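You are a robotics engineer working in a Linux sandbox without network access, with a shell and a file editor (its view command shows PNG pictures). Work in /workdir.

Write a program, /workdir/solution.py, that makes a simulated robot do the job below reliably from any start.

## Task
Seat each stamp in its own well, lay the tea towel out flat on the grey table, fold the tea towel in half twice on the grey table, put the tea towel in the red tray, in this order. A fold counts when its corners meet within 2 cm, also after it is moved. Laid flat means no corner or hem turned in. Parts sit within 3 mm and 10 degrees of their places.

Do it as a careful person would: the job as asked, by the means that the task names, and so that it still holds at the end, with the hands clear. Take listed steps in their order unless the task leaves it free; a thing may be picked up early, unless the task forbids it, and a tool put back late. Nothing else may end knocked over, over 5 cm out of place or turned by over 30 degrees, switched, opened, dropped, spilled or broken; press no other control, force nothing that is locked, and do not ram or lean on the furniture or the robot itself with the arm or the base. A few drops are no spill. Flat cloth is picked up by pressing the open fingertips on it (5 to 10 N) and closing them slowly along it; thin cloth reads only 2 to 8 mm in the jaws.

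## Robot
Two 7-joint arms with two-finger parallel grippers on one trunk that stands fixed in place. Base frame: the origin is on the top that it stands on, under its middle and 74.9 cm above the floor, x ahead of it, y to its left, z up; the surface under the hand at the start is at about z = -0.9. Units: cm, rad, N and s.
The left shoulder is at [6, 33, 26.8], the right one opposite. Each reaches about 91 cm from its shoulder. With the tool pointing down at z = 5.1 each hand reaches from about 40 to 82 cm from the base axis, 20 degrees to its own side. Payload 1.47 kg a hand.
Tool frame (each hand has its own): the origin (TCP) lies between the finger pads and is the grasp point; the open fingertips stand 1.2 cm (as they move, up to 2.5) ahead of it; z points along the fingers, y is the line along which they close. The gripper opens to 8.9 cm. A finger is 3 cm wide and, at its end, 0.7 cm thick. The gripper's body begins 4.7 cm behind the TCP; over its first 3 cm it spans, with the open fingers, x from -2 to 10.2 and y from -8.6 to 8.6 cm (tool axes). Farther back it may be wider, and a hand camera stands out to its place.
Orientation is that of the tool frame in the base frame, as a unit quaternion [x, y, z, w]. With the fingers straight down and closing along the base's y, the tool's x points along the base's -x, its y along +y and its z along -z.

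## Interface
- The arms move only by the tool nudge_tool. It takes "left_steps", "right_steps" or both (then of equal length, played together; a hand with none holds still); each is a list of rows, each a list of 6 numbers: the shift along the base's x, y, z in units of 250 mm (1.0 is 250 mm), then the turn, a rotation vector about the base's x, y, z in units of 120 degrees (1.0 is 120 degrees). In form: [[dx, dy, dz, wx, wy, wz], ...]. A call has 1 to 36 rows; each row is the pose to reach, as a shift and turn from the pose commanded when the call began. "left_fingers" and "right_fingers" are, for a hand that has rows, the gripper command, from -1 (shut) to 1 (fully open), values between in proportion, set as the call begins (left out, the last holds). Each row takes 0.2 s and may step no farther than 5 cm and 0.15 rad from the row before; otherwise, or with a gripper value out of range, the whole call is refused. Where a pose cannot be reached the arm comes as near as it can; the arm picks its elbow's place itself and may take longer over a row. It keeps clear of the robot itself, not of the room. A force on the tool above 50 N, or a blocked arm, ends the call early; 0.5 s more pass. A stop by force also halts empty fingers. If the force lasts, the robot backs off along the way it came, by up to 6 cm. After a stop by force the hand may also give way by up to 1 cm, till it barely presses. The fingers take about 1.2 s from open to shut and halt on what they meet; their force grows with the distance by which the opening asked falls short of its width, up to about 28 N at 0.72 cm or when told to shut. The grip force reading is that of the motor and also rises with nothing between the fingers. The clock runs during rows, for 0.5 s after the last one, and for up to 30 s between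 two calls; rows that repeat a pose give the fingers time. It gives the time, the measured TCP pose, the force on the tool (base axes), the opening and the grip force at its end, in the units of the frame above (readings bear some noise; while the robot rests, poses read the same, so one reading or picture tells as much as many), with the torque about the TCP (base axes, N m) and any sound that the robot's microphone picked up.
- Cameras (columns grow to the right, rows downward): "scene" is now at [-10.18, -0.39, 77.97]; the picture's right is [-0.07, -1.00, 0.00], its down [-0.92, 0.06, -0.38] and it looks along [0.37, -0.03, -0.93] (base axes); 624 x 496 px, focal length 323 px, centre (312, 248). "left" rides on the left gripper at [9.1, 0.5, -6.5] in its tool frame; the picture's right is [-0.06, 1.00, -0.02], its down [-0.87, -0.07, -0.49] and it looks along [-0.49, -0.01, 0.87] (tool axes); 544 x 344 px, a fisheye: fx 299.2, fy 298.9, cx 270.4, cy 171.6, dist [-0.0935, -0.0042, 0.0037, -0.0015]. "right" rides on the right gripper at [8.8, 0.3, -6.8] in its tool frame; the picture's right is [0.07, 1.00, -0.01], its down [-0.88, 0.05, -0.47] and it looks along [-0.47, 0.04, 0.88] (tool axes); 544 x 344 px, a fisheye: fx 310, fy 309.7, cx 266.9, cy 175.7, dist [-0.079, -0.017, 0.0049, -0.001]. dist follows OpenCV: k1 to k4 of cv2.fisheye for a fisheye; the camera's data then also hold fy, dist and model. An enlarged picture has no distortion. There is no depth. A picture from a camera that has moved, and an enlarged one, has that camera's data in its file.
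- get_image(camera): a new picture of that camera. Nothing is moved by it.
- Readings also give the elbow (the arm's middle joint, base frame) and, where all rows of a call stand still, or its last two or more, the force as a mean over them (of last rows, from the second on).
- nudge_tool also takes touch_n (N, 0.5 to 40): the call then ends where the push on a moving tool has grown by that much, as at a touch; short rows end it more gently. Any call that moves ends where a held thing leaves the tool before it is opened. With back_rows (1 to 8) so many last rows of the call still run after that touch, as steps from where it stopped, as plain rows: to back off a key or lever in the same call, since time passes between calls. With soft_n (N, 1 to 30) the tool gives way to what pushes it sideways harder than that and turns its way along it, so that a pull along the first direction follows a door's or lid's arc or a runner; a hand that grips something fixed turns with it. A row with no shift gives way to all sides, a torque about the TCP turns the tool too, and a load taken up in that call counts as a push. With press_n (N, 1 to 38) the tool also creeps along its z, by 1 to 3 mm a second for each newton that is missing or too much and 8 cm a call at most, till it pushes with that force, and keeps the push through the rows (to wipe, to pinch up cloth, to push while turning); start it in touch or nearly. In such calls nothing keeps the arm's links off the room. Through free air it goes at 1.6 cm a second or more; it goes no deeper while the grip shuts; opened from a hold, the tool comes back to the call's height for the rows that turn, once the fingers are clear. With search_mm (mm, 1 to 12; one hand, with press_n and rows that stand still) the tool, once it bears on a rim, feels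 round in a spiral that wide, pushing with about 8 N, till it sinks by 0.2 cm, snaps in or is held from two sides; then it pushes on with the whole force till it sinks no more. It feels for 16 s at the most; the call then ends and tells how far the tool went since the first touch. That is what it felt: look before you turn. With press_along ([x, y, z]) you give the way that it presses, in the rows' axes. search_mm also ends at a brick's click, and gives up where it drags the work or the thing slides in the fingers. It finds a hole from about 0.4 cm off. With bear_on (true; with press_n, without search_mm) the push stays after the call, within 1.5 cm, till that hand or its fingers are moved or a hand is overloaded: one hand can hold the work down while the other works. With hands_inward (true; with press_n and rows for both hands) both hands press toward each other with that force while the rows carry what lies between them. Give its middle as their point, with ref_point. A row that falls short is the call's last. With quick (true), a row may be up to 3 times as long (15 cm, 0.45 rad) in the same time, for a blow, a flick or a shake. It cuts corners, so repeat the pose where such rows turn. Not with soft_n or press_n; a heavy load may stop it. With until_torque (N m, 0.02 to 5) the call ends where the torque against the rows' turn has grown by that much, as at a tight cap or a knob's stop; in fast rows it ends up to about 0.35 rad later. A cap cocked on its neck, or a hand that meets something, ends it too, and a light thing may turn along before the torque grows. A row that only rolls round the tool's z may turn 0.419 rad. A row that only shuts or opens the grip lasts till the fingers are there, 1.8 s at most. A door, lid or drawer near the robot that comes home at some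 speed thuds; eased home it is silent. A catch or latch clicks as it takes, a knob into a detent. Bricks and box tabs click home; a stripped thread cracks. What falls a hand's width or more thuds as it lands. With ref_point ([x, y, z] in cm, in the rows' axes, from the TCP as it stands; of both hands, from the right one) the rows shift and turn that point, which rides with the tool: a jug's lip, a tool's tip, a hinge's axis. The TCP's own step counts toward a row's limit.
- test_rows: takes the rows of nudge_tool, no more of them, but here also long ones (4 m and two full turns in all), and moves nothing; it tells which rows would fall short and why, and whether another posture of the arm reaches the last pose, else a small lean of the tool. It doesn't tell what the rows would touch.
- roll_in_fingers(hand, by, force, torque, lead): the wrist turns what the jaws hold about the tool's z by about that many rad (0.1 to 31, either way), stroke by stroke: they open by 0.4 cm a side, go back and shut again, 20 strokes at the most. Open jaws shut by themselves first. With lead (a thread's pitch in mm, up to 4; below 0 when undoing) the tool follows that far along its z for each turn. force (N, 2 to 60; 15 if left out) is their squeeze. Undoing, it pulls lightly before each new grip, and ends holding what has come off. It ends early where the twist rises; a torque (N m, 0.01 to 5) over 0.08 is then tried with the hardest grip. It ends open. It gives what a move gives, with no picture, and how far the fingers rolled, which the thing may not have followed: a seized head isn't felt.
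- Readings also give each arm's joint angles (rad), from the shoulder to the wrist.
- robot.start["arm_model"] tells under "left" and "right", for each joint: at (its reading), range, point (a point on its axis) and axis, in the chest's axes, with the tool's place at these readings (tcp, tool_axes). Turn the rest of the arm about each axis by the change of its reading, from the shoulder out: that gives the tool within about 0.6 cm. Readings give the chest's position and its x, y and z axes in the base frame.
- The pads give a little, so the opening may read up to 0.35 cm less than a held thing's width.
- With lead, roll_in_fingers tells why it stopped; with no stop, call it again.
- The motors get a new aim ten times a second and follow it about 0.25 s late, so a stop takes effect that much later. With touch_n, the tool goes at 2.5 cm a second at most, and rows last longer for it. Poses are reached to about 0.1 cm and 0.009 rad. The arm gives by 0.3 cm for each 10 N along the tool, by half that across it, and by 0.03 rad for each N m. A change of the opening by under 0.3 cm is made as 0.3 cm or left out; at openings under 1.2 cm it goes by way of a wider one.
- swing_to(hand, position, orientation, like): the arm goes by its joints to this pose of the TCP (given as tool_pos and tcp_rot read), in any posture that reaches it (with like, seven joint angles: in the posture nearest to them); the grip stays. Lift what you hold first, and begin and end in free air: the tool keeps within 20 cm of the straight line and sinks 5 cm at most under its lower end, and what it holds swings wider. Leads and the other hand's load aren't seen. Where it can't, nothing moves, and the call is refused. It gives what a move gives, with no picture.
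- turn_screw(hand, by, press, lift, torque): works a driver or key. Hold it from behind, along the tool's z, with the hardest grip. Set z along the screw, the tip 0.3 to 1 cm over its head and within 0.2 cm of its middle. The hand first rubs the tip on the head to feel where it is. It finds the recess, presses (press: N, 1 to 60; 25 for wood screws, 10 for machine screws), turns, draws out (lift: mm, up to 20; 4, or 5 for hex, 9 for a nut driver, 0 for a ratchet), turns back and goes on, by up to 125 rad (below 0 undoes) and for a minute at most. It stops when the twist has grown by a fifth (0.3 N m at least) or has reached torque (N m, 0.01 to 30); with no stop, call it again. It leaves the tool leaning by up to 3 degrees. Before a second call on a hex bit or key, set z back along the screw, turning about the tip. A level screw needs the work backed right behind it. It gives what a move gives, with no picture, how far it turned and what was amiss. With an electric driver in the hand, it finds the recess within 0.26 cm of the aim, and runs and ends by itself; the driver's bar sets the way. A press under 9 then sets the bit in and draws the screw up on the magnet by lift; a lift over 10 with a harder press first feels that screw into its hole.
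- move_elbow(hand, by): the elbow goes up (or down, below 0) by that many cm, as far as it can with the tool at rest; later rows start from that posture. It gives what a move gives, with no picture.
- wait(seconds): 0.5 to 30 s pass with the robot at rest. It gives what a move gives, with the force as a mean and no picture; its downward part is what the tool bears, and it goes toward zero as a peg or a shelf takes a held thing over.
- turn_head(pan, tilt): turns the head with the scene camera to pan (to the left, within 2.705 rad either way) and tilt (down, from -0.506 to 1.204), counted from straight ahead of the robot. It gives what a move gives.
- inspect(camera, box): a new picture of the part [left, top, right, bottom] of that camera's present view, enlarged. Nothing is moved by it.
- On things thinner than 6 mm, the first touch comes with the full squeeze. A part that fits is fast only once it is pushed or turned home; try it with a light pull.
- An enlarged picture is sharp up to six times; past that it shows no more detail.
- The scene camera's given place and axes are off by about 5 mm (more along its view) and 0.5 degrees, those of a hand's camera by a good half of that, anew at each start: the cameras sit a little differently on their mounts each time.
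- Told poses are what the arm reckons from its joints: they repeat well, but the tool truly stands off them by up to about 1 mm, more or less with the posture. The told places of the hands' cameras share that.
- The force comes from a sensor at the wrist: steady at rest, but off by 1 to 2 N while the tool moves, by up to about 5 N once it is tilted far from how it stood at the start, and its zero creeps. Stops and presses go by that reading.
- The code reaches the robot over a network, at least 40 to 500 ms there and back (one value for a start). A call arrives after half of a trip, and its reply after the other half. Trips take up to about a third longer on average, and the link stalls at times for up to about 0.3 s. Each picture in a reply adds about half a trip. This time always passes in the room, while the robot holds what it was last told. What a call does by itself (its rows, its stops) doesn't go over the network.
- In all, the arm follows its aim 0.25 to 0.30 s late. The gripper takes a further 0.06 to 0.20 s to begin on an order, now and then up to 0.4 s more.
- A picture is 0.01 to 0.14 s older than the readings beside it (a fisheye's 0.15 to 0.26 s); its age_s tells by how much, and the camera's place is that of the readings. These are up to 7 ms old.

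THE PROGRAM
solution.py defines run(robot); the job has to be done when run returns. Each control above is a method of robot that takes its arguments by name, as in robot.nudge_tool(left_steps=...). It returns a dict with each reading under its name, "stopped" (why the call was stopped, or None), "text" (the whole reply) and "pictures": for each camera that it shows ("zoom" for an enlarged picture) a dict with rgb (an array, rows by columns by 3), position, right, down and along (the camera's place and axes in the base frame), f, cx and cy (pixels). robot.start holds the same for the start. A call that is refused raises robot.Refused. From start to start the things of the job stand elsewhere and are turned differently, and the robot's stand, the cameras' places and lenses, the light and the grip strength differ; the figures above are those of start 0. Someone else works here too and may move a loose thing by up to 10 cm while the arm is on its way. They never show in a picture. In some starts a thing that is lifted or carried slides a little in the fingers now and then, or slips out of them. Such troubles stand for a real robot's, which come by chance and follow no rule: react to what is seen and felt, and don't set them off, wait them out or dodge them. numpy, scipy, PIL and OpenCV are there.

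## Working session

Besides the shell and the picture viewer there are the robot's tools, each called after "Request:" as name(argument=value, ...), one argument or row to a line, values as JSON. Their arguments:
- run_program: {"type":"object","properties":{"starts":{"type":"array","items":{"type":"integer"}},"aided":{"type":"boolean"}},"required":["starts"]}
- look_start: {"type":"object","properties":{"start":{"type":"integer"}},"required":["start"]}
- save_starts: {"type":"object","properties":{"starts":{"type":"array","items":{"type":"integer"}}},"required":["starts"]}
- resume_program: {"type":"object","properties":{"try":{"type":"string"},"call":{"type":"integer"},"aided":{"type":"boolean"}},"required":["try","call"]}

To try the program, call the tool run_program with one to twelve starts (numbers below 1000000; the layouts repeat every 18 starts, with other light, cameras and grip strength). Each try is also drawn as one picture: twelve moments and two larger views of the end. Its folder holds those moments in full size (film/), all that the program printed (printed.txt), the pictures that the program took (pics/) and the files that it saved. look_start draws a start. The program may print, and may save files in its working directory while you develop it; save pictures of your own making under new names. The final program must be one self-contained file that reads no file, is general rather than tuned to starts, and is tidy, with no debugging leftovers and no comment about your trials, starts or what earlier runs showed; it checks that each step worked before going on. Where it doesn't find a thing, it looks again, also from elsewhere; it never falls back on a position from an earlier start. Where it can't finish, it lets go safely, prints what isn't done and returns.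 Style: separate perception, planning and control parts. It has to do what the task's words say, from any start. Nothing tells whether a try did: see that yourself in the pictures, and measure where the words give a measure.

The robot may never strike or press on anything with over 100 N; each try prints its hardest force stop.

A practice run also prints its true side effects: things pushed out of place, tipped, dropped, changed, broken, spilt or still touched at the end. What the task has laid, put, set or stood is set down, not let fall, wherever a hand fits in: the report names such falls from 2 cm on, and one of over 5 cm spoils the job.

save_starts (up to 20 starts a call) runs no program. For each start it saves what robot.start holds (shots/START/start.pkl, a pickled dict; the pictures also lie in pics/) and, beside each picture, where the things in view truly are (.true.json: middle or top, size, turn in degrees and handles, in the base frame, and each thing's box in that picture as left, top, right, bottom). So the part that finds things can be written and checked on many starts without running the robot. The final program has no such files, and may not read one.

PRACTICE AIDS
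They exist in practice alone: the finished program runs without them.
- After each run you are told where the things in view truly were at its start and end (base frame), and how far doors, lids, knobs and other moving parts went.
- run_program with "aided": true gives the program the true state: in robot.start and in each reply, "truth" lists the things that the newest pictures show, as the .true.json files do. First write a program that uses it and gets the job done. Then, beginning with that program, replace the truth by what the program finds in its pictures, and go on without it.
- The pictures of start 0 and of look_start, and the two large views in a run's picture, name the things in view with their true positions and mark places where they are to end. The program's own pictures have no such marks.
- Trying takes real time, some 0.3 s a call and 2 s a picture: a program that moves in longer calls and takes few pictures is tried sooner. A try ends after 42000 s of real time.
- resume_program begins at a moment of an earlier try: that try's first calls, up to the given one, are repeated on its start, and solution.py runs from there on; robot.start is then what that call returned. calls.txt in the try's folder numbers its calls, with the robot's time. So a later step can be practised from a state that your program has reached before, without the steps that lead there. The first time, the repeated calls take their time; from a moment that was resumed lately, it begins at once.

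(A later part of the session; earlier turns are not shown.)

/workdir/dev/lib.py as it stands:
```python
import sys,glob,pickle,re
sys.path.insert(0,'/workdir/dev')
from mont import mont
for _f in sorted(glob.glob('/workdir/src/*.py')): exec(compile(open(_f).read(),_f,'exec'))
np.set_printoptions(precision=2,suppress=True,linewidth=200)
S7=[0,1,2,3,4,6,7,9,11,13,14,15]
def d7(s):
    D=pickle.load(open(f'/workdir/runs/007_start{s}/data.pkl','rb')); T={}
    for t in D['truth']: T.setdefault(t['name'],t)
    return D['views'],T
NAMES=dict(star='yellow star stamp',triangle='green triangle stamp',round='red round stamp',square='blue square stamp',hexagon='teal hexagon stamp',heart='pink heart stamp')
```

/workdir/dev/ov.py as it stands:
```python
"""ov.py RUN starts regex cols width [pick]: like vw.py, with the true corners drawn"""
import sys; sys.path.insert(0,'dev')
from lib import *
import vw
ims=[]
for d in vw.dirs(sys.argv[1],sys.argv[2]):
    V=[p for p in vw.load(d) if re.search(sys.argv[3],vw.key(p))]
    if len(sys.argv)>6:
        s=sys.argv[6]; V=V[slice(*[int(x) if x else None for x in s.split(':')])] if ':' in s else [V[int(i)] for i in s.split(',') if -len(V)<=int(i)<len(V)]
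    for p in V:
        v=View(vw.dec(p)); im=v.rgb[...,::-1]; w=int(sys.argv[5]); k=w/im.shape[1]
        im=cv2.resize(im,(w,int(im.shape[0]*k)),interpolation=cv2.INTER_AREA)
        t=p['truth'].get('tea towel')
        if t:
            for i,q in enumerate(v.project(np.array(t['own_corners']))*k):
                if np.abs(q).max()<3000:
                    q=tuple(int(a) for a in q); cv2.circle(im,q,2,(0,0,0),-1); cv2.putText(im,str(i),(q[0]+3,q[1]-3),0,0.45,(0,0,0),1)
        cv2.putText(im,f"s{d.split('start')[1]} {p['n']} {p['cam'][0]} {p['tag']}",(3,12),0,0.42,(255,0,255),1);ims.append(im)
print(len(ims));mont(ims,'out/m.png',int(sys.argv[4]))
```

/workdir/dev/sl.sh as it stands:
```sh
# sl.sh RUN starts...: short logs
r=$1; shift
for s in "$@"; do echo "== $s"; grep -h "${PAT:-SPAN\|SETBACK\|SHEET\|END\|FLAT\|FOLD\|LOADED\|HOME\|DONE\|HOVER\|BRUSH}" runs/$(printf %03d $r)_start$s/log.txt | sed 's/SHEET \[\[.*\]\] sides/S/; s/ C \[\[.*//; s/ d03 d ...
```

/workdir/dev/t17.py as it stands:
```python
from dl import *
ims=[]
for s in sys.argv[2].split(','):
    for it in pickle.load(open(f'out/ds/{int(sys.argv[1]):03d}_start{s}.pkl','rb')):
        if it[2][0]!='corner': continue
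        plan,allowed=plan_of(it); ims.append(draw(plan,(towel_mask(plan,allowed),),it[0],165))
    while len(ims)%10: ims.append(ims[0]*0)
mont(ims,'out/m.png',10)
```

View /workdir/out/m.png

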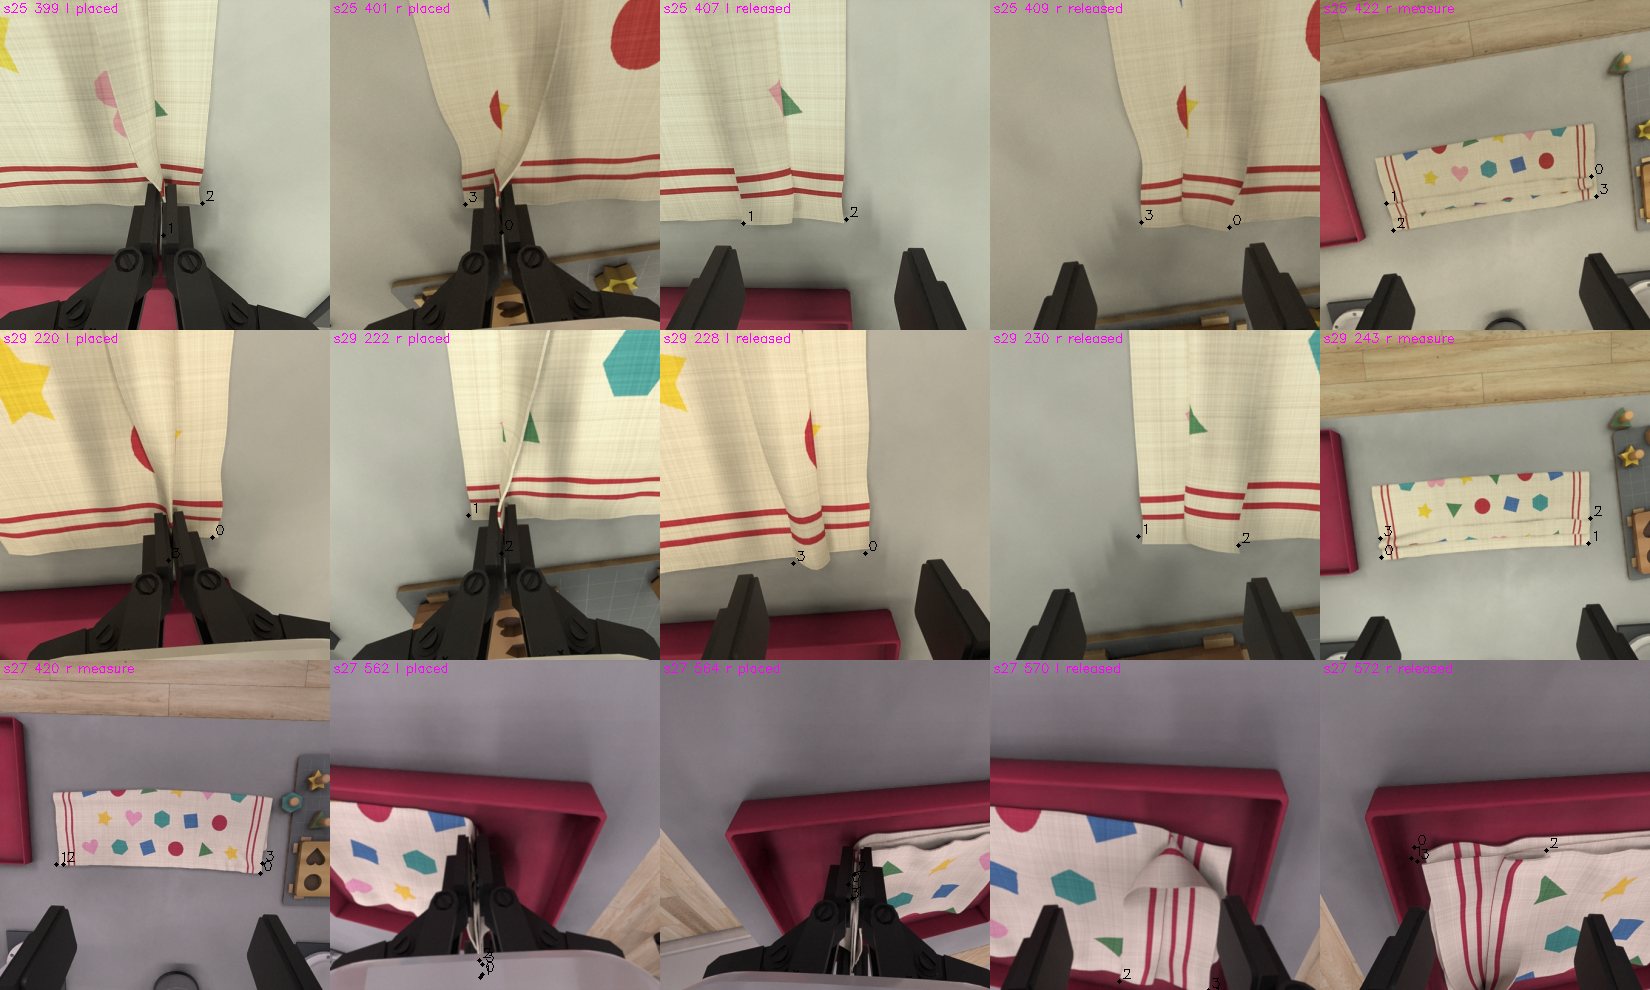

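```bash
cd /workdir
python3 dev/ds.py 38; PAT='SPAN\|SETBACK\|SHEET\|FLAT' sh dev/sl.sh 38 21 26 25 27 | sed "s/'_sr2', 'run', //" | awk '/==/{f=1} f{print} /FLAT/{f=0}'; python3 dev/ov.py 38 21,26 'scene.*_take_long_hem|measure' 8 206; cp out/m.png out/m1.png; python3 dev/t17.py 38 35; python3 -c "
import cv2,numpy as np; a=cv2.imread('out/m1.png'); b=cv2.imread('out/m.png'); cv2.imwrite('out/m.png',np.vstack([a,b[:,:a.shape[1]]]))"
```

```text
== 21
[70] SETBACK the hands would meet ['_take', '_move', 'move', '_mind_hands']
[102] SETBACK no corner was free ['_take_long_hem']
[152] SPAN 46.9
[162] SETBACK no long hem was found ['_take_long_hem']
[209] SETBACK stopped in row 9 (left hand): the held thing left the tool ['carry', 'through', '_move', 'move']
== 26
[85] SPAN 45.0
[107] SPAN 34.9
[118] S [29.9 42.3 30.1 37.6] skew -1.1 gaps [0.5 0.5 0.9 0.3] dent 0.6
[138] S [29.4 42.0 30.2 39.3] skew -1.9 gaps [0.2 0.2 0.9 0.0] dent 0.3
[158] S [29.6 42.2 30.1 39.4] skew -1.8 gaps [0.1 0.2 1.0 0.0] dent 0.4
[178] S [29.7 42.1 30.0 39.5] skew -1.8 gaps [0.1 0.2 1.0 0.0] dent 0.4
[190] S [29.7 43.2 30.1 38.9] skew -1.2 gaps [0.1 0.2 1. 0.1] dent 0.3
[202] S [29.8 43.6 30.2 38.7] skew -0.8 gaps [0.0 0.1 1.1 0.1] dent 0.6
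[213] S [29.9 43.7 30.2 38.7] skew -0.7 gaps [0.0 0.1 1.1 0.1] dent 0.5
[224] S [29.8 43.7 30.3 38.7] skew -0.7 gaps [0.0 0.1 1.0 0.1] dent 0.4
[224] SETBACK a corner or a hem is turned in ['_smooth']
[267] SPAN 47.0
[277] SETBACK no long hem was found ['_take_long_hem']
[309] SETBACK no corner was free ['_take_long_hem']
[332] SETBACK the corner has moved ['run', '_take_long_hem', '_take']
== 25
[74] SETBACK the towel is not in sight ['run', '_take_long_hem', '_take', 'outline']
[122] SPAN 46.9
[145] SPAN 33.9
[156] S [30.6 38.9 27.5 43.8] skew -0.7 gaps [1.8 1.4 0.9 1.0] dent 1.7
[176] S [30.5 43.5 28.1 42.2] skew -0.2 gaps [1.2 1.2 0.6 0.3] dent 1.4
[188] S [27.4 43.2 33.1 42.7] skew 3.7 gaps [1.2 0.0 0.4 0.3] dent 2.7
[200] S [28.1 43.0 32.7 42.6] skew 3.4 gaps [1.0 0. 0.4 0.3] dent 2.7
[212] S [29.8 43.4 27.1 42.3] skew -5.4 gaps [0.0 1.3 0.0 0.2 ] dent 1.7
[224] S [28.0 44.2 32.0 43.3] skew 4.7 gaps [0.6 0.3 2.0 0.1] dent 2.7
[236] S [30.4 43.4 26.8 41.2] skew -5.6 gaps [0.1 0.5 0.1 0.4] dent 1.3
[236] SETBACK a corner or a hem is turned in ['_smooth']
[290] SETBACK stopped in row 2 (left hand): the held thing left the tool ['shut_and_lift', 'shift', '_move', 'move']
[303] SPAN 47.0
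[326] SPAN 34.8
[337] S [31.5 41.7 30.8 42.8] skew -0.9 gaps [0.9 0.2 0.6 0.4] dent 0.8
[349] S [31.4 43.4 30.7 42.2] skew -0.5 gaps [0.8 0.1 0.4 0.2] dent 0.6
[360] S [31.2 43.4 30.8 42.3] skew -0.5 gaps [0.6 0.1 0.4 0.2] dent 0.5
[361] FLAT [31.0, 30.7, 42.6, 43.0] all 53.2 0.9
== 27
[85] SPAN 43.9
[107] SPAN 34.8
[118] S [31.2 41.5 30.6 42.0] skew -2.5 gaps [0.8 0.0 1.3 2.1] dent 0.4
[130] S [31.1 43.8 30.6 41.2] skew -2.0 gaps [0.7 0.0 1.1 1.6] dent 0.4
[142] S [37.3 49.6 22.2 45.4] skew -8.2 gaps [0.6 6.3 0.0 1.1] dent 11.8
[142] SETBACK the towel did not open ['_smooth']
[169] SETBACK stopped in row 2 (right hand): the held thing left the tool ['shut_and_lift', 'shift', '_move', 'move']
[189] SETBACK the towel cannot be pinched ['run', '_take_long_hem', '_take']
[191] SETBACK the hands would meet ['park', '_move', 'move', '_mind_hands']
[225] SETBACK stopped in row 1 (right hand): the held thing left the tool ['shut_and_lift', 'shift', '_move', 'move']
[235] SETBACK the towel cannot be pinched ['run', '_take_long_hem', '_take']
[237] SETBACK the hands would meet ['park', '_move', 'move', '_mind_hands']
[292] SPAN 46.9
[315] SPAN 36.0
[326] S [29.4 40.4 30.3 43.5] skew 0.2 gaps [1.1 0.8 1.6 0.1] dent 0.7
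[346] S [30.8 42.8 29.8 42.9] skew -0.7 gaps [0.6 0.7 0.7 0.4] dent 0.4
[358] S [30.2 42.9 30.8 43.0] skew -0.3 gaps [0.5 0.7 0.4 0.1] dent 0.4
[359] FLAT [30.1, 30.5, 42.7, 42.2] all 52.8 0.9
38
```

View /workdir/out/m.png

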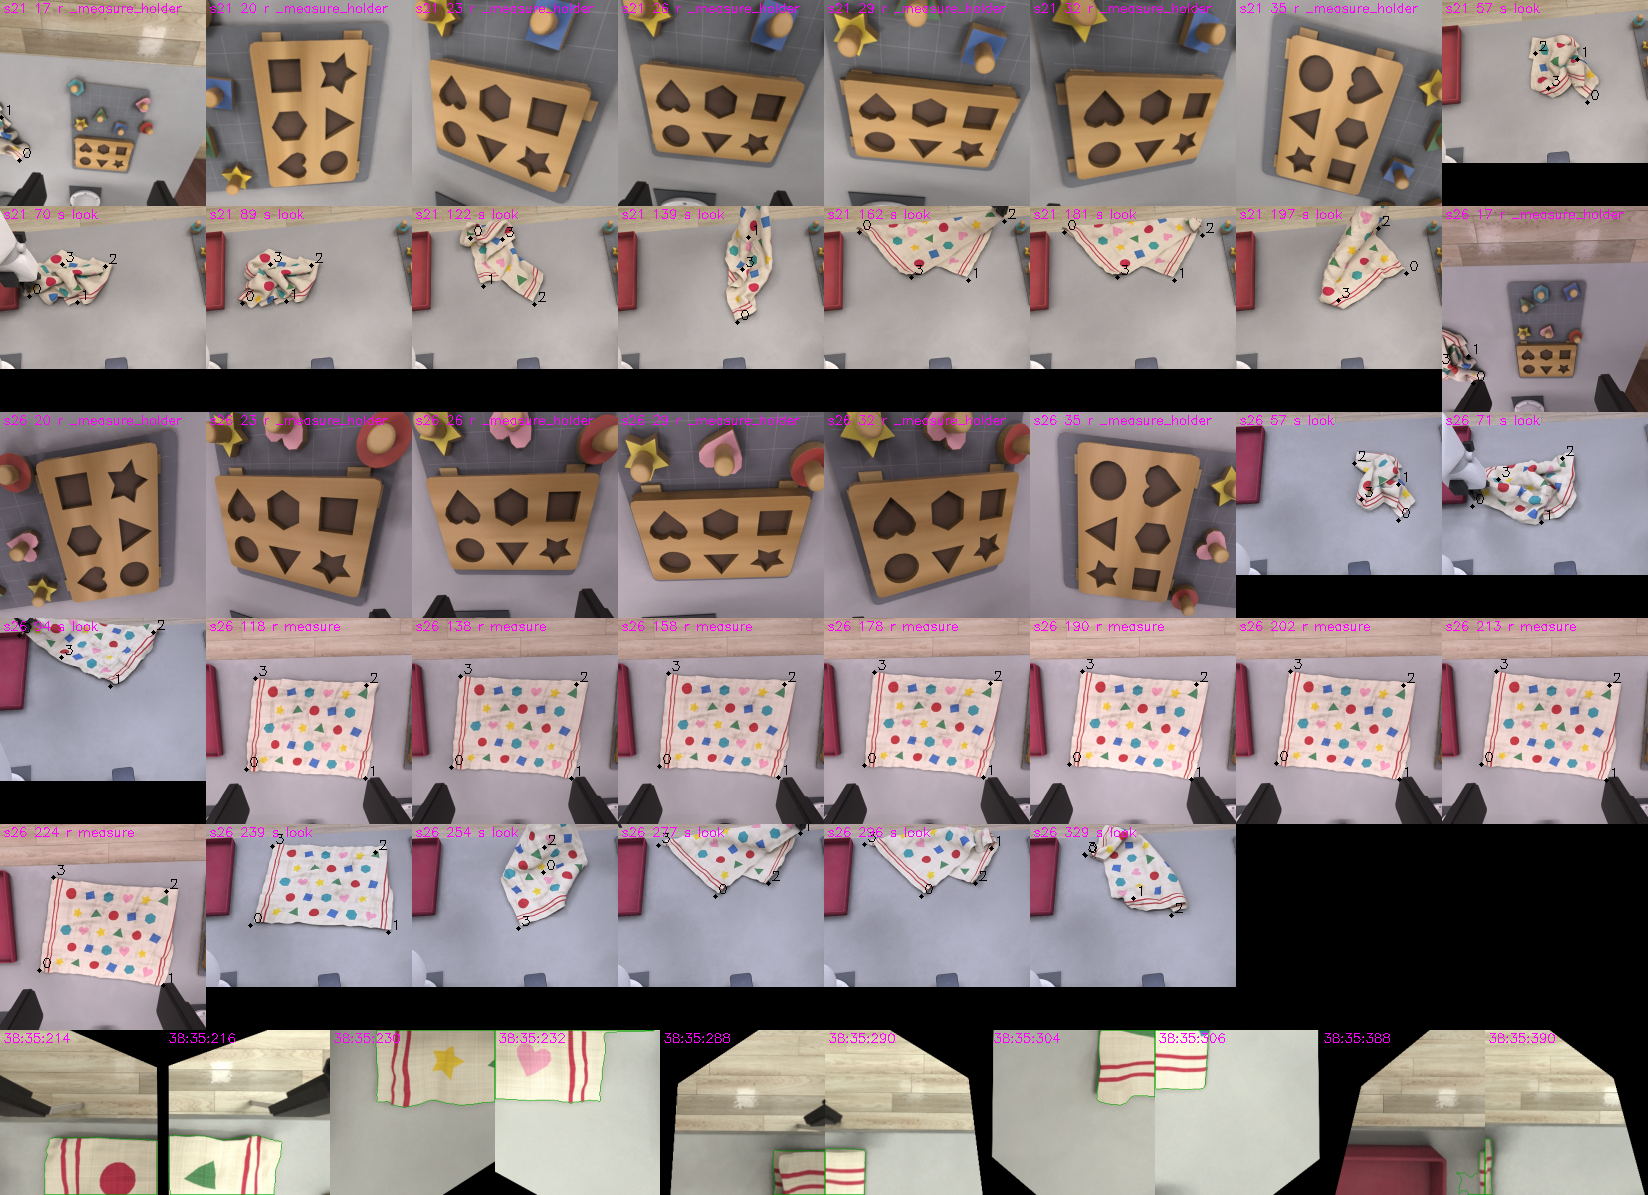

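```bash
cd /workdir && wc -l src/*.py && cat src/i_towel.py
```

```text
  329 src/a_base.py
  260 src/b_see.py
  228 src/c_stamps.py
  177 src/d_towel.py
   75 src/f_plan.py
  123 src/g_plan.py
  219 src/h_job.py
  512 src/i_towel.py
   49 src/z_run.py
 1972 total
# ======================================================================================
# The job: the tray and the towel
# ======================================================================================

PINCH_OPENING = 4.5
FINGER_WIDTH = 3.0
EDGE_GAP = 1.4        # between the table's edge and a hem that is to be scooped up


class Tray:
    """Slides the tray out of the towel's way and home again, with the left hand."""

    HAND = "left"

    def __init__(self, bench):
        self.bench, self.arms = bench, bench.arms
        self.home = None
        self.load = None      # the outline of what was last seen in it

    def find(self):
        """Its outline, as the hand's camera sees it."""
        self.bench.park()
        rough = find_tray(self.bench.cameras.plan("scene", self.bench.over((42, 30), 0), np.array([27, 34]), 0.2))
        for target in ([rough.centre] if rough else []) + [(42, 36), (42, 20)]:
            target = self.bench.over(target, 0)
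            self.arms.move({self.HAND: viewpoint(self.HAND, target, 46, 0.36)}, opening=FULL_OPENING)
            plan = self.bench.cameras.plan(self.HAND, target, np.array([24, 30]), 0.15)
            box = find_tray(plan)
            if box:
                box = box.lengthwise(0.0)
                self.load = load_of(box, Plan(plan.view, self.bench.over(box.centre, 1.5), 20, 0.1, plan.grey, False))
                return box
        raise Setback("the tray was not found")

    def make_room(self, up_to):
        """Slide it to the left along the table's far edge, so that its right wall stands at that y."""
        table, box = self.bench.table, self.find()
        self.home = self.home or box
        y = min(up_to, table.point(0.5, 1)[1] - 4 - box.size[1]) + box.size[1] / 2
        return self._slide(box, np.array([table.edge(1).x_at(y) - 2 - box.size[0] / 2, y]), table.yaw)

    def present(self):
        """Slide it to where both hands reach into it."""
        return self._slide(self.find(), np.array([41.0, 24.0]), self.bench.table.yaw)

    def put_back(self):
        if self.home:
            self._slide(self.find(), self.home.centre, self.home.yaw)

    def _slide(self, box, centre, yaw):
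        """Take the tray by the middle of its right wall and slide it. Gives where it then stands."""
        arms, hand, over, grip = self.arms, self.HAND, self.bench.over, (0, -0.98)
        for _ in range(4):
            way = [box._replace(centre=box.centre + share * (centre - box.centre), yaw=box.yaw + share * (yaw - box.yaw))
                   for share in (0.25, 0.5, 0.75, 1.0)]
            if norm(way[-1].corners() - box.corners()).max() < 2:
                return box
            with suppress(Setback):
                arms.move({hand: [Pose(over(box.point(*grip), z), box.yaw) for z in (12, 6.2)]}, opening=2.8)
                if not arms.shift([hand], -2.1 * UP, step=0.5, touch_n=5):
                    arms.stay([hand], 0)
                    arms.move({hand: [Pose(over(stop.point(*grip), 4.1), stop.yaw) for stop in way]}, step=2)
            arms.stay([hand], 2.5)
            arms.shift([hand], 10 * UP)
            box = self.find()
        raise Setback("the tray does not slide")


class Towel:
    """Ways to see and to handle the towel, in a lane between the board and the tray."""

    def __init__(self, bench, tray):
        self.bench, self.arms, self.cameras, self.over, self.tray = bench, bench.arms, bench.cameras, bench.over, tray
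        self.lane = max(bench.board.corners()[:, 1].max() + TOWEL_LENGTH / 2 + 3.5, 0.0)
        self.edge = bench.table.edge(1).x_at(self.lane)
        self.released = np.array([self.edge, self.lane])      # where the fingers last let go of it

    def spot(self, back, left=0.0):
        """The point so far back from the table's far edge, and to the left of the lane's middle."""
        table = self.bench.table
        return (table.edge(1).x_at(self.lane), self.lane) + turned((-back, left + 20 * table.yaw), table.yaw)

    def clear_lane(self):
        return self.tray.make_room(self.lane + TOWEL_LENGTH / 2 + 6.5)

    def outline(self, plan, margin=1.0):
        allowed = (self.bench.table.depth(plan.xy) > margin) & (self.bench.board.depth(plan.xy) < 0.5)
        mask = towel_mask(plan, allowed & ~plan.grown(tray_mask(plan), 0.45))
        if plan.area(mask) < 8:
            raise Setback("the towel is not in sight")
        return plan.outline(mask)

    def look(self, camera="scene"):
        plan = self.cameras.plan(camera, self.over((37, self.lane + 2), 0), np.array([29, 33]), 0.125)
        outline = self.outline(plan)
        return outline, find_corners(plan, outline)

    def measure(self):
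        """See the flat or folded towel and the table's edge from above, with the camera that was calibrated."""
        self.bench.park()
        above = viewpoint("right", self.over(self.spot(19), 0), 48, 0.36, 0.0, (0.36, 0))
        self.arms.move({"right": above}, opening=FULL_OPENING)
        plan = self.cameras.plan("right", self.over(self.spot(21), 0.3), np.array([27, 28]), 0.1)
        self.bench.table = with_edge_of(self.bench.table, find_table(plan))
        return fit_sheet(self.outline(plan, 0.2))

    def pair(self, middle, height, span, across=np.pi / 2, yaws=(0.0, 0.0), lean=(0.0, 0.0)):
        """Poses for both hands; across is the heading from the right to the left one, and yaws count from it."""
        return {hand: Pose(self.over(middle + SIDE[hand] * span / 2 * direction(across), height), across + yaw, lean)
                for hand, yaw in zip(HANDS, yaws)}

    def through(self, *pairs, **options):
        return self.arms.move({hand: [pair[hand] for pair in pairs] for hand in HANDS}, **options)

    def holds(self, hand):
        return hand in self.arms.gripping and self.arms.opening(hand) > 0.04

    def check(self, hands=HANDS):
        if not all(self.holds(hand) for hand in hands):
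            raise Setback("the towel is not in the fingers")

    def carry(self, *pairs, step=3.0):
        self.through(*pairs, step=step)
        self.check()

    def press_on(self, hands, force):
        for _ in range(6):
            self.arms.stay(hands, rows=4, press_n=force)
            if all(self.arms.force(hand)[2] > 0.4 * force for hand in hands):
                return
        raise Setback("the fingers do not reach the towel")

    def pinch(self, hands):
        """Press the open fingertips on the cloth, close them along it and lift. Tells whether it is held."""
        self.arms.stay(hands, rows=3, press_n=10)
        self.arms.stay(hands, 1.25, press_n=10)
        self.arms.stay(hands, 0.5)
        return self.shut_and_lift(hands)

    def shut_and_lift(self, hands):
        arms = self.arms
        with suppress(Setback):
            arms.shift(hands, 0.3 * UP, opening=0)
            arms.stay(hands, 0, rows=2)
            arms.shift(hands, 1.5 * UP, step=1)
        return all(self.holds(hand) for hand in hands)

    def unpinch(self, hands):
        """Open the fingers while they press, which draws the pinched ridge flat again."""
        self.released = np.mean([self.arms.position(hand)[:2] for hand in hands], 0)
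        self.arms.stay(hands, rows=2, press_n=5)
        self.arms.stay(hands, 3.0, press_n=5)
        self.arms.stay(hands, 6.0, rows=2, press_n=5)

    def sweep(self, hands, outward):
        """One finger pins the cloth while the other, as they open, strokes it in that direction."""
        self.press_on(hands, 4)
        for opening in (2.85, 4.45, 6.05):
            self.arms.shift(hands, 0.8 * outward, step=0.4, opening=opening, press_n=4)
        self.arms.shift(hands, 7 * UP, step=2)

    def set_down(self, hand):
        """Lay what the hand holds down in the lane."""
        place = np.clip(self.arms.position(hand)[:2], (22, self.lane - 17), (self.edge - 8, self.lane + 20))
        with suppress(Setback):
            self.arms.go(hand, self.over(place, 4.0), step=3)
            self.unpinch([hand])
        self.arms.stay([hand], 6.0)
        self.arms.shift([hand], 10 * UP, step=3)

    def let_go(self):
        """Put down whatever is held and park the hands."""
        for hand in sorted(HANDS, key=self.holds):
            with suppress(Setback):
                if self.holds(hand):
                    self.set_down(hand)
                else:
                    self.arms.stay([hand], max(3.0, self.arms.opening(hand)))
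                    self.arms.shift([hand], max(0.0, 14 - self.arms.position(hand)[2]) * UP)
                self.bench.park([hand])


class Spreading(Towel):
    """Lays the towel out flat: by the two corners of a long hem it is drawn over the table's edge."""

    def run(self, earlier_tries):
        self.clear_lane()
        self.bench.park()
        self._take_long_hem(earlier_tries)
        self._lay_down()
        return self._smooth()

    def _abreast(self, x, height, span, yaws=(0.0, 0.0), lean=0.0, aside=0.0):
        """The hands on either side of the lane, in line with the table's edge."""
        return self.pair(self.spot(self.edge - x, aside), height, span, np.pi / 2 + self.bench.table.yaw,
                         np.subtract(yaws, np.pi / 2), (lean, 0.0))

    def _take_long_hem(self, earlier_tries):
        """Get hold of one corner, and fan the towel out so that its neighbour on a long hem comes free."""
        first = first_corner(*self.look(), self.released)
        hand, other, side = first.hand, OTHER[first.hand], SIDE[first.hand]
        if side * (first.tip[1] - self.lane) < -14:
            self.bench.park([other], 48)
        self._take(hand, first)
        tail = self._hang_out(hand) if earlier_tries or not first.true else self._turn_heap(hand)
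        if not first.true:
            raise Setback("no corner was free")
        outline, corners = self.look()
        end = loose_end(outline, tail, opposites(corners, hand, self.arms.position(hand)))
        twist = np.pi if end.outward[0] > -0.3 else 0.0
        self._take(other, end, twist)
        self._fan_out(hand, np.array([-0.63, np.pi / 2 - twist])[::side] * side)
        second = partner(self.look()[1], hand, self.arms.position(hand))
        if second is None:
            raise Setback("no long hem was found")
        self._take(other, second)

    def _take(self, hand, corner, twist=0.0):
        """Look at the corner from close by and pinch it."""
        def pose(height):
            place, yaw = corner_grip(corner)
            return Pose(self.over(place, height), yaw + twist)

        for _ in range(3):
            self.arms.move({hand: pose(13)}, opening=PINCH_OPENING)
            plan = self.cameras.plan(hand, self.over(corner.tip, 0.1), 10, 0.08)
            corner = seen_again(corner, plan, self.outline(plan))
            if corner is None:
                raise Setback("the corner has moved")
            self.arms.move({hand: pose(3.1)}, step=3)
            if self.pinch([hand]):
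                return
        raise Setback("the towel cannot be pinched")

    def _turn_heap(self, hand):
        """Drag the held corner round to the hand's own side. Gives the direction in which the far end lies."""
        side = SIDE[hand]
        self.arms.move({hand: [Pose(self.over((21, self.lane + 10 * side), 7), 0.4 * side),
                               Pose(self.over((31, self.lane + 23 * side), 9), -0.1 * side)]}, step=3)
        self.check([hand])
        return 1.0, -0.2 * side

    def _hang_out(self, hand):
        """Let the towel hang and trail it along the lane. Gives the direction in which the far end lies."""
        side = SIDE[hand]
        self.arms.move({hand: [Pose(self.over(self.arms.position(hand), 12)), Pose(self.over((30, self.lane), 38)),
                               Pose(self.over((18, self.lane - 4 * side), 55), -1.7 * side)]}, step=4)
        self.arms.stay([hand], rows=3)
        self.check([hand])
        self.arms.go(hand, self.over((58, self.lane + 14 * side), 22), -1.7 * side, step=3)
        self.check([hand])
        return -1.0, -0.4 * side

    def _fan_out(self, hand, yaws):
        """Stretch the towel between the hands and drag it broadside on; then only that hand holds on."""
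        def hold(x, height, lean=0.0):
            return self._abreast(x, height, span, yaws, lean, 2 + 3 * SIDE[hand])

        span, other = self._stretch(36, 32, yaws, 47, -0.2) - 1.5, OTHER[hand]
        self.carry(hold(26, 32, -0.4), step=2)
        self.arms.stay(HANDS, rows=3)
        self.carry(hold(33, 23, -0.3), hold(self.edge - 5, 9), step=2.5)
        self.arms.go(other, self.over(self.arms.position(other), 4.5))
        self.arms.stay([other], 6.0)
        self.arms.shift([other], 10 * UP, step=3)
        self.bench.park([other])

    def _stretch(self, x, height, yaws, most, lean=0.0):
        """Raise both hands, swing them round to the sides of the lane and draw the towel taut. Gives their span."""
        self.arms.move({hand: Pose(self.over(self.arms.position(hand), 16)) for hand in HANDS}, step=3.5)
        span = max(self.arms.span(), 24)
        self.carry(self._abreast(x, height, span, yaws, lean), step=3.5)
        self.through(self._abreast(x, height, max(most, span), yaws, lean), step=0.3, touch_n=2.5)
        self.check()
        return self.arms.span()

    def _lay_down(self):
        def hold(x, height, lean=0.0):
            return self._abreast(x, height, span, lean=lean)

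        span = self._stretch(48, 37, (0.0, 0.0), TOWEL_LENGTH + 1) - 0.7
        if not TOWEL_LENGTH - 12 < span < TOWEL_LENGTH - 0.5:
            raise Setback("this is not a long hem")
        end = self.edge - TOWEL_WIDTH - 2
        self.carry(hold(self.edge + 3, 36, 0.3), hold(self.edge + 3, 19, 0.3), step=2)
        self.carry(hold(self.edge - 12, 10), hold(end - 1.5, 6), hold(end + 0.5, 3.2), step=2.2)
        self.unpinch(HANDS)
        self.arms.shift(HANDS, np.array([-1.5, 0, 0]), step=0.5, press_n=4)
        self.arms.shift(HANDS, 6 * UP, step=3)

    def _smooth(self):
        """Stroke the wrinkles out, pull the towel square, and see that nothing is turned in."""
        sheet = self.measure()
        for attempt in range(6):
            if sheet.lacking.max() > 11 or sheet.gaps.max() > 4:
                raise Setback("the towel did not open")
            strokes = (hem_strokes(sheet) if attempt < 3 else []) or squaring_strokes(sheet)
            if not strokes:
                break
            for left, right, by in strokes:
                self._pull(sheet.inside(left), sheet.inside(right), by)
            sheet = self.measure()
        for _ in range(2):
            if sheet.gaps.max() > 0.85:
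                for corner in np.flatnonzero(sheet.gaps > 0.85):
                    self._iron(sheet, corner)
                sheet = self.measure()
        if not lies_flat(sheet):
            raise Setback("a corner or a hem is turned in")
        return sheet

    def _pull(self, left, right, by):
        """Press the fingertips on two points of the towel and slide them apart."""
        arms, points, aside = self.arms, dict(zip(HANDS, (left, right))), self._abreast(38, 14, 44)
        near, far = sorted(HANDS, key=lambda hand: points[hand][0])
        yaws = {near: 1.3 * SIDE[near] * (abs(left[1] - right[1]) < 20), far: 0.0}
        self.through(aside, opening=1.5)
        for hand in (near, far):
            arms.go(hand, self.over(points[hand], 7), yaws[hand])
        arms.move({hand: Pose(self.over(points[hand], 3.0), yaws[hand]) for hand in HANDS}, step=3)
        arms.stay(HANDS, rows=2, press_n=4)
        arms.move({hand: arms.shifted(hand, at(SIDE[hand] * by * unit(left - right), 0)) for hand in HANDS},
                  step=0.4, press_n=4)
        for hand in (far, near):
            arms.move({hand: [arms.shifted(hand, 5 * UP), aside[hand]]})

    def _iron(self, sheet, corner):
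        """Flatten a ridge or a tip that stands up at a corner."""
        hand, outward = HANDS[corner // 2], unit(sheet.corners[corner] - sheet.inside(corner))
        self.through(self._abreast(38, 14, 44), opening=1.25)
        self.arms.move({hand: [Pose(self.over(sheet.inside(corner, 1.9), z), wrap(heading(outward) + np.pi / 2, np.pi))
                               for z in (7, 3.0)]}, step=3.5)
        self.sweep([hand], at(outward, 0))


class Folding(Towel):
    """Folds the towel and carries it. All its layers are taken at once, by scooping them up at the table's edge."""

    def first_fold(self, flat):
        return self._crease(HALVED, FLAT.scoop, self._fold(FLAT, flat, 0.2, HANDS))

    def second_fold(self, half):
        return self._crease(QUARTERED, HALVED.scoop, self._fold(HALVED, half, 1.4, ["left"]))

    def put_in_tray(self, packet):
        """Turn the folded towel round, take it by its open end and lay it into the tray."""
        arms, scoop = self.arms, QUARTERED.scoop
        self.bench.park()
        self._slide(QUARTERED, packet.rolled(2))
        tray = self.tray.present()
        self._take_far_edge(QUARTERED, self.measure())
        span = norm(self._tips("left") - self._tips("right"))
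        arms.move({hand: scoop.way(hand, self._tips(hand), self.bench.table.yaw, PEELING) for hand in HANDS}, step=2)
        feet = {hand: self.over(tray.point(1, 0) + turned((-6.2, SIDE[hand] * span / 2), tray.yaw), TRAY_FLOOR) for hand in HANDS}
        for stops in (LAYING[:1], LAYING[1:]):
            arms.move({hand: scoop.way(hand, feet[hand], tray.yaw, stops) for hand in HANDS}, step=1.5)
            arms.stay(HANDS, rows=3)
            self.check()
        self._release(scoop, tray.yaw, -1, LAYING[-1][2])
        self._load()

    def take_from_tray(self):
        """Bring a towel that landed badly in the tray back onto the table."""
        self.tray.find()
        if self.tray.load:
            self.arms.move({"left": [Pose(self.over(self.tray.load.centre, z), 0.0) for z in (14, 4.4)]}, 3, PINCH_OPENING)
            self.press_on(["left"], 6)
            if self.pinch(["left"]):
                self.arms.move({"left": [Pose(self.over(point, 42)) for point in (self.tray.load.centre, self.spot(22))]}, 3)
            self.let_go()

    def _load(self):
        self.tray.find()
        load = self.tray.load
        if load is None or np.abs(load.size - QUARTERED.size - 0.7).max() > 2.8:
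            raise Setback("the towel does not lie folded in the tray")
        return load

    @staticmethod
    def _in_shape(stage, sheet):
        sheet = stage.facing(sheet)
        if sheet is None:
            raise Setback("the towel's corners do not meet")
        return sheet

    def _tips(self, hand):
        return self.arms.position(hand) + tip_ahead(self.arms.opening(hand)) * self.arms.axes(hand)[:, 2]

    def _goal(self, stage):
        """Where the middle of the towel's far edge has to lie."""
        return self.spot(EDGE_GAP, 0 if stage is FLAT else -self.lane)

    def _fold(self, stage, sheet, spare, guides):
        """Lay the far hem onto the near one, in line with the corners that the guiding hands see.

        The fingertips stop short of the near hem by the length of cloth that they hold, and by spare for its bend.
        """
        def swing(part):
            ways = {hand: turned(self._inset(hand, near[hand]) - starts[hand], -yaw) for hand in HANDS}
            aside = np.mean([ways[hand][1] for hand in guides])
            feet = {hand: starts[hand] + turned((ways[hand][0] + held[hand] + spare, aside), yaw) for hand in HANDS}
            self.arms.move({hand: scoop.folding_arc(hand, self.over(starts[hand], height), self.over(feet[hand], height), yaw)[part]
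                            for hand in HANDS}, step=2)
            self.check()

        scoop, held, near = self._take_far_edge(stage, sheet)
        yaw, height = self.bench.table.yaw, 0.5 + 1.7 * stage.height
        starts = {hand: self._tips(hand)[:2] for hand in HANDS}
        swing(slice(8))
        near.update(self._corners_seen(stage, near, -1))
        swing(slice(8, None))
        self._lay_lip(scoop, yaw, self._release(scoop, yaw, 1))
        return self.measure()

    def _crease(self, stage, scoop, sheet):
        """Press both ends of the new fold flat."""
        self._in_shape(stage, sheet)
        self.bench.park()
        self.arms.move({hand: [scoop.pose(hand, self.over(sheet.inside(corner, 1.3), z), sheet.yaw) for z in (7, stage.height + 0.3)]
                        for hand, corner in zip(HANDS, (0, 3))}, 3, 1.25)
        self.press_on(HANDS, 6)
        self.arms.shift(HANDS, 6 * UP, step=3)
        return self._in_shape(stage, self.measure())

    def _take_far_edge(self, stage, sheet):
        """Bring the towel to the table's edge and scoop it up there.

        Gives the scoop and, for each hand, how much cloth it holds and where the near corner on its side lies.
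        """
        for _ in range(5):
            sheet, edge, yaw = self._in_shape(stage, sheet), self.bench.table.edge(1), self.bench.table.yaw
            far = dict(zip(HANDS, sheet.corners[[0, 3]]))
            self.bench.park()
            if max(abs(edge.distance(far[hand]) - EDGE_GAP) for hand in HANDS) > 0.6 or norm(sheet.point(1, 0) - self._goal(stage)) > 3:
                self._slide(stage, sheet)
            else:
                scoop = stage.scoop.within_reach({hand: self.over(edge.foot(self._inset(hand, far[hand])), 0) for hand in HANDS}, yaw)
                self._astride(scoop, far, 6)
                far = self._corners_seen(stage, far, 1)
                if len(far) == len(HANDS):
                    behind = {hand: np.clip(edge.distance(far[hand]) - EDGE_GAP, -1.0, 1.3) for hand in HANDS}
                    scoop = scoop._replace(lip=scoop.lip + max(behind.values()))
                    self._astride(scoop, far, 5)
                    self._astride(scoop, far, stage.height + 0.2)
                    self._scoop(scoop)
                    near = sheet.corners[1:3] - (EDGE_GAP + scoop.lip) * edge.normal
                    return scoop, {hand: scoop.lip - behind[hand] for hand in HANDS}, dict(zip(HANDS, near))
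            sheet = self.measure()
        raise Setback("the towel does not come to the table's edge")

    def _corners_seen(self, stage, expected, end):
        """Those of the far (1) or near (-1) corners that the hands' cameras find near where they are expected."""
        seen = {}
        for hand in HANDS:
            with suppress(Setback):
                plan = self.cameras.plan(hand, self.over(expected[hand], 0.7 * stage.height), 9, 0.06)
                seen[hand] = corner_near(self.outline(plan, 0.2), expected[hand],
                                         turned(np.diag((end, SIDE[hand])), self.bench.table.yaw))
        return {hand: corner for hand, corner in seen.items() if corner is not None}

    def _slide(self, stage, sheet):
        """Press the spread fingertips on the towel and move it as a whole, until its far edge lies along the table's."""
        def route(hand, shares, z):
            return [Pose(at(middle + share * shift + turned(points[hand] - middle, share * turn), z), sheet.yaw + share * turn)
                    for share in shares]

        arms, opening, middle = self.arms, 7.0, sheet.point(0, 0)
        points = {hand: sheet.point(*place) for hand, place in stage.presses.items()}
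        turn = wrap(self.bench.table.yaw - sheet.yaw - 0.8) + 0.8
        shift = self._goal(stage) - turned(sheet.point(1, 0) - middle, turn) - middle
        arms.move({hand: route(hand, [0], self.bench.z + 10) for hand in points}, opening=opening)
        arms.move({hand: route(hand, [0], self.bench.z + tip_ahead(opening) + 0.9) for hand in points}, step=3)
        self.press_on(points, 4)
        shares = np.linspace(0, 1, 2 + int(abs(turn) / 0.12))[1:]
        arms.move({hand: route(hand, shares, arms.position(hand)[2]) for hand in points}, step=1.5, press_n=4)
        arms.shift(points, 6 * UP, step=3)

    def _inset(self, hand, corner):
        return corner + turned((0, -SIDE[hand] * FINGER_WIDTH / 2), self.bench.table.yaw)

    def _astride(self, scoop, corners, height):
        table = self.bench.table
        hems = {hand: self.over(table.edge(1).foot(self._inset(hand, corners[hand]), EDGE_GAP), height) for hand in HANDS}
        self.arms.move({hand: scoop.astride(hand, hems[hand], table.yaw) for hand in HANDS}, 3, scoop.opening)

    def _scoop(self, scoop):
        """The near finger draws the hem over the table's edge, and the far one turns it up between the pads."""
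        arms, edge = self.arms, self.bench.table.edge(1)
        self.press_on(HANDS, 5)
        for width in (scoop.opening, 3.5, 2.2, 1.25):
            inside = 0.1 + width / 2 * np.sin(scoop.lean) ** 2
            arms.move({hand: arms.shifted(hand, at((inside - edge.distance(self._tips(hand))) * edge.normal, 0))
                       for hand in HANDS}, 0.4, width, press_n=5)
        self.shut_and_lift(HANDS)
        self.check()

    def _release(self, scoop, yaw, inward, lean=0.0):
        """Open wide enough for the upturned hem to fall flat. inward is 1 if the towel lies ahead, or else -1."""
        feet = {hand: self._tips(hand) for hand in HANDS}
        self.arms.stay(HANDS, 2.5)
        for up, step in ((0.3, 0.5), (4.5, 1.5)):
            self.arms.move({hand: scoop.pose(hand, feet[hand] + at(-1.2 * inward * direction(yaw), up), yaw, lean, 6.5)
                            for hand in HANDS}, step, 6.5)
        return feet

    def _lay_lip(self, scoop, yaw, feet):
        """Stroke the hem that the fingers held at those points flat."""
        lean = 0.08
        for up, step in ((4.5, 2), (-0.2, 1.5)):
            self.arms.move({hand: scoop.pose(hand, feet[hand] + at(turned((3.0, 0.3 * SIDE[hand]), yaw), up), yaw, lean)
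                            for hand in HANDS}, step, 1.25)
        self.sweep(HANDS, at(-direction(yaw), lean))
```

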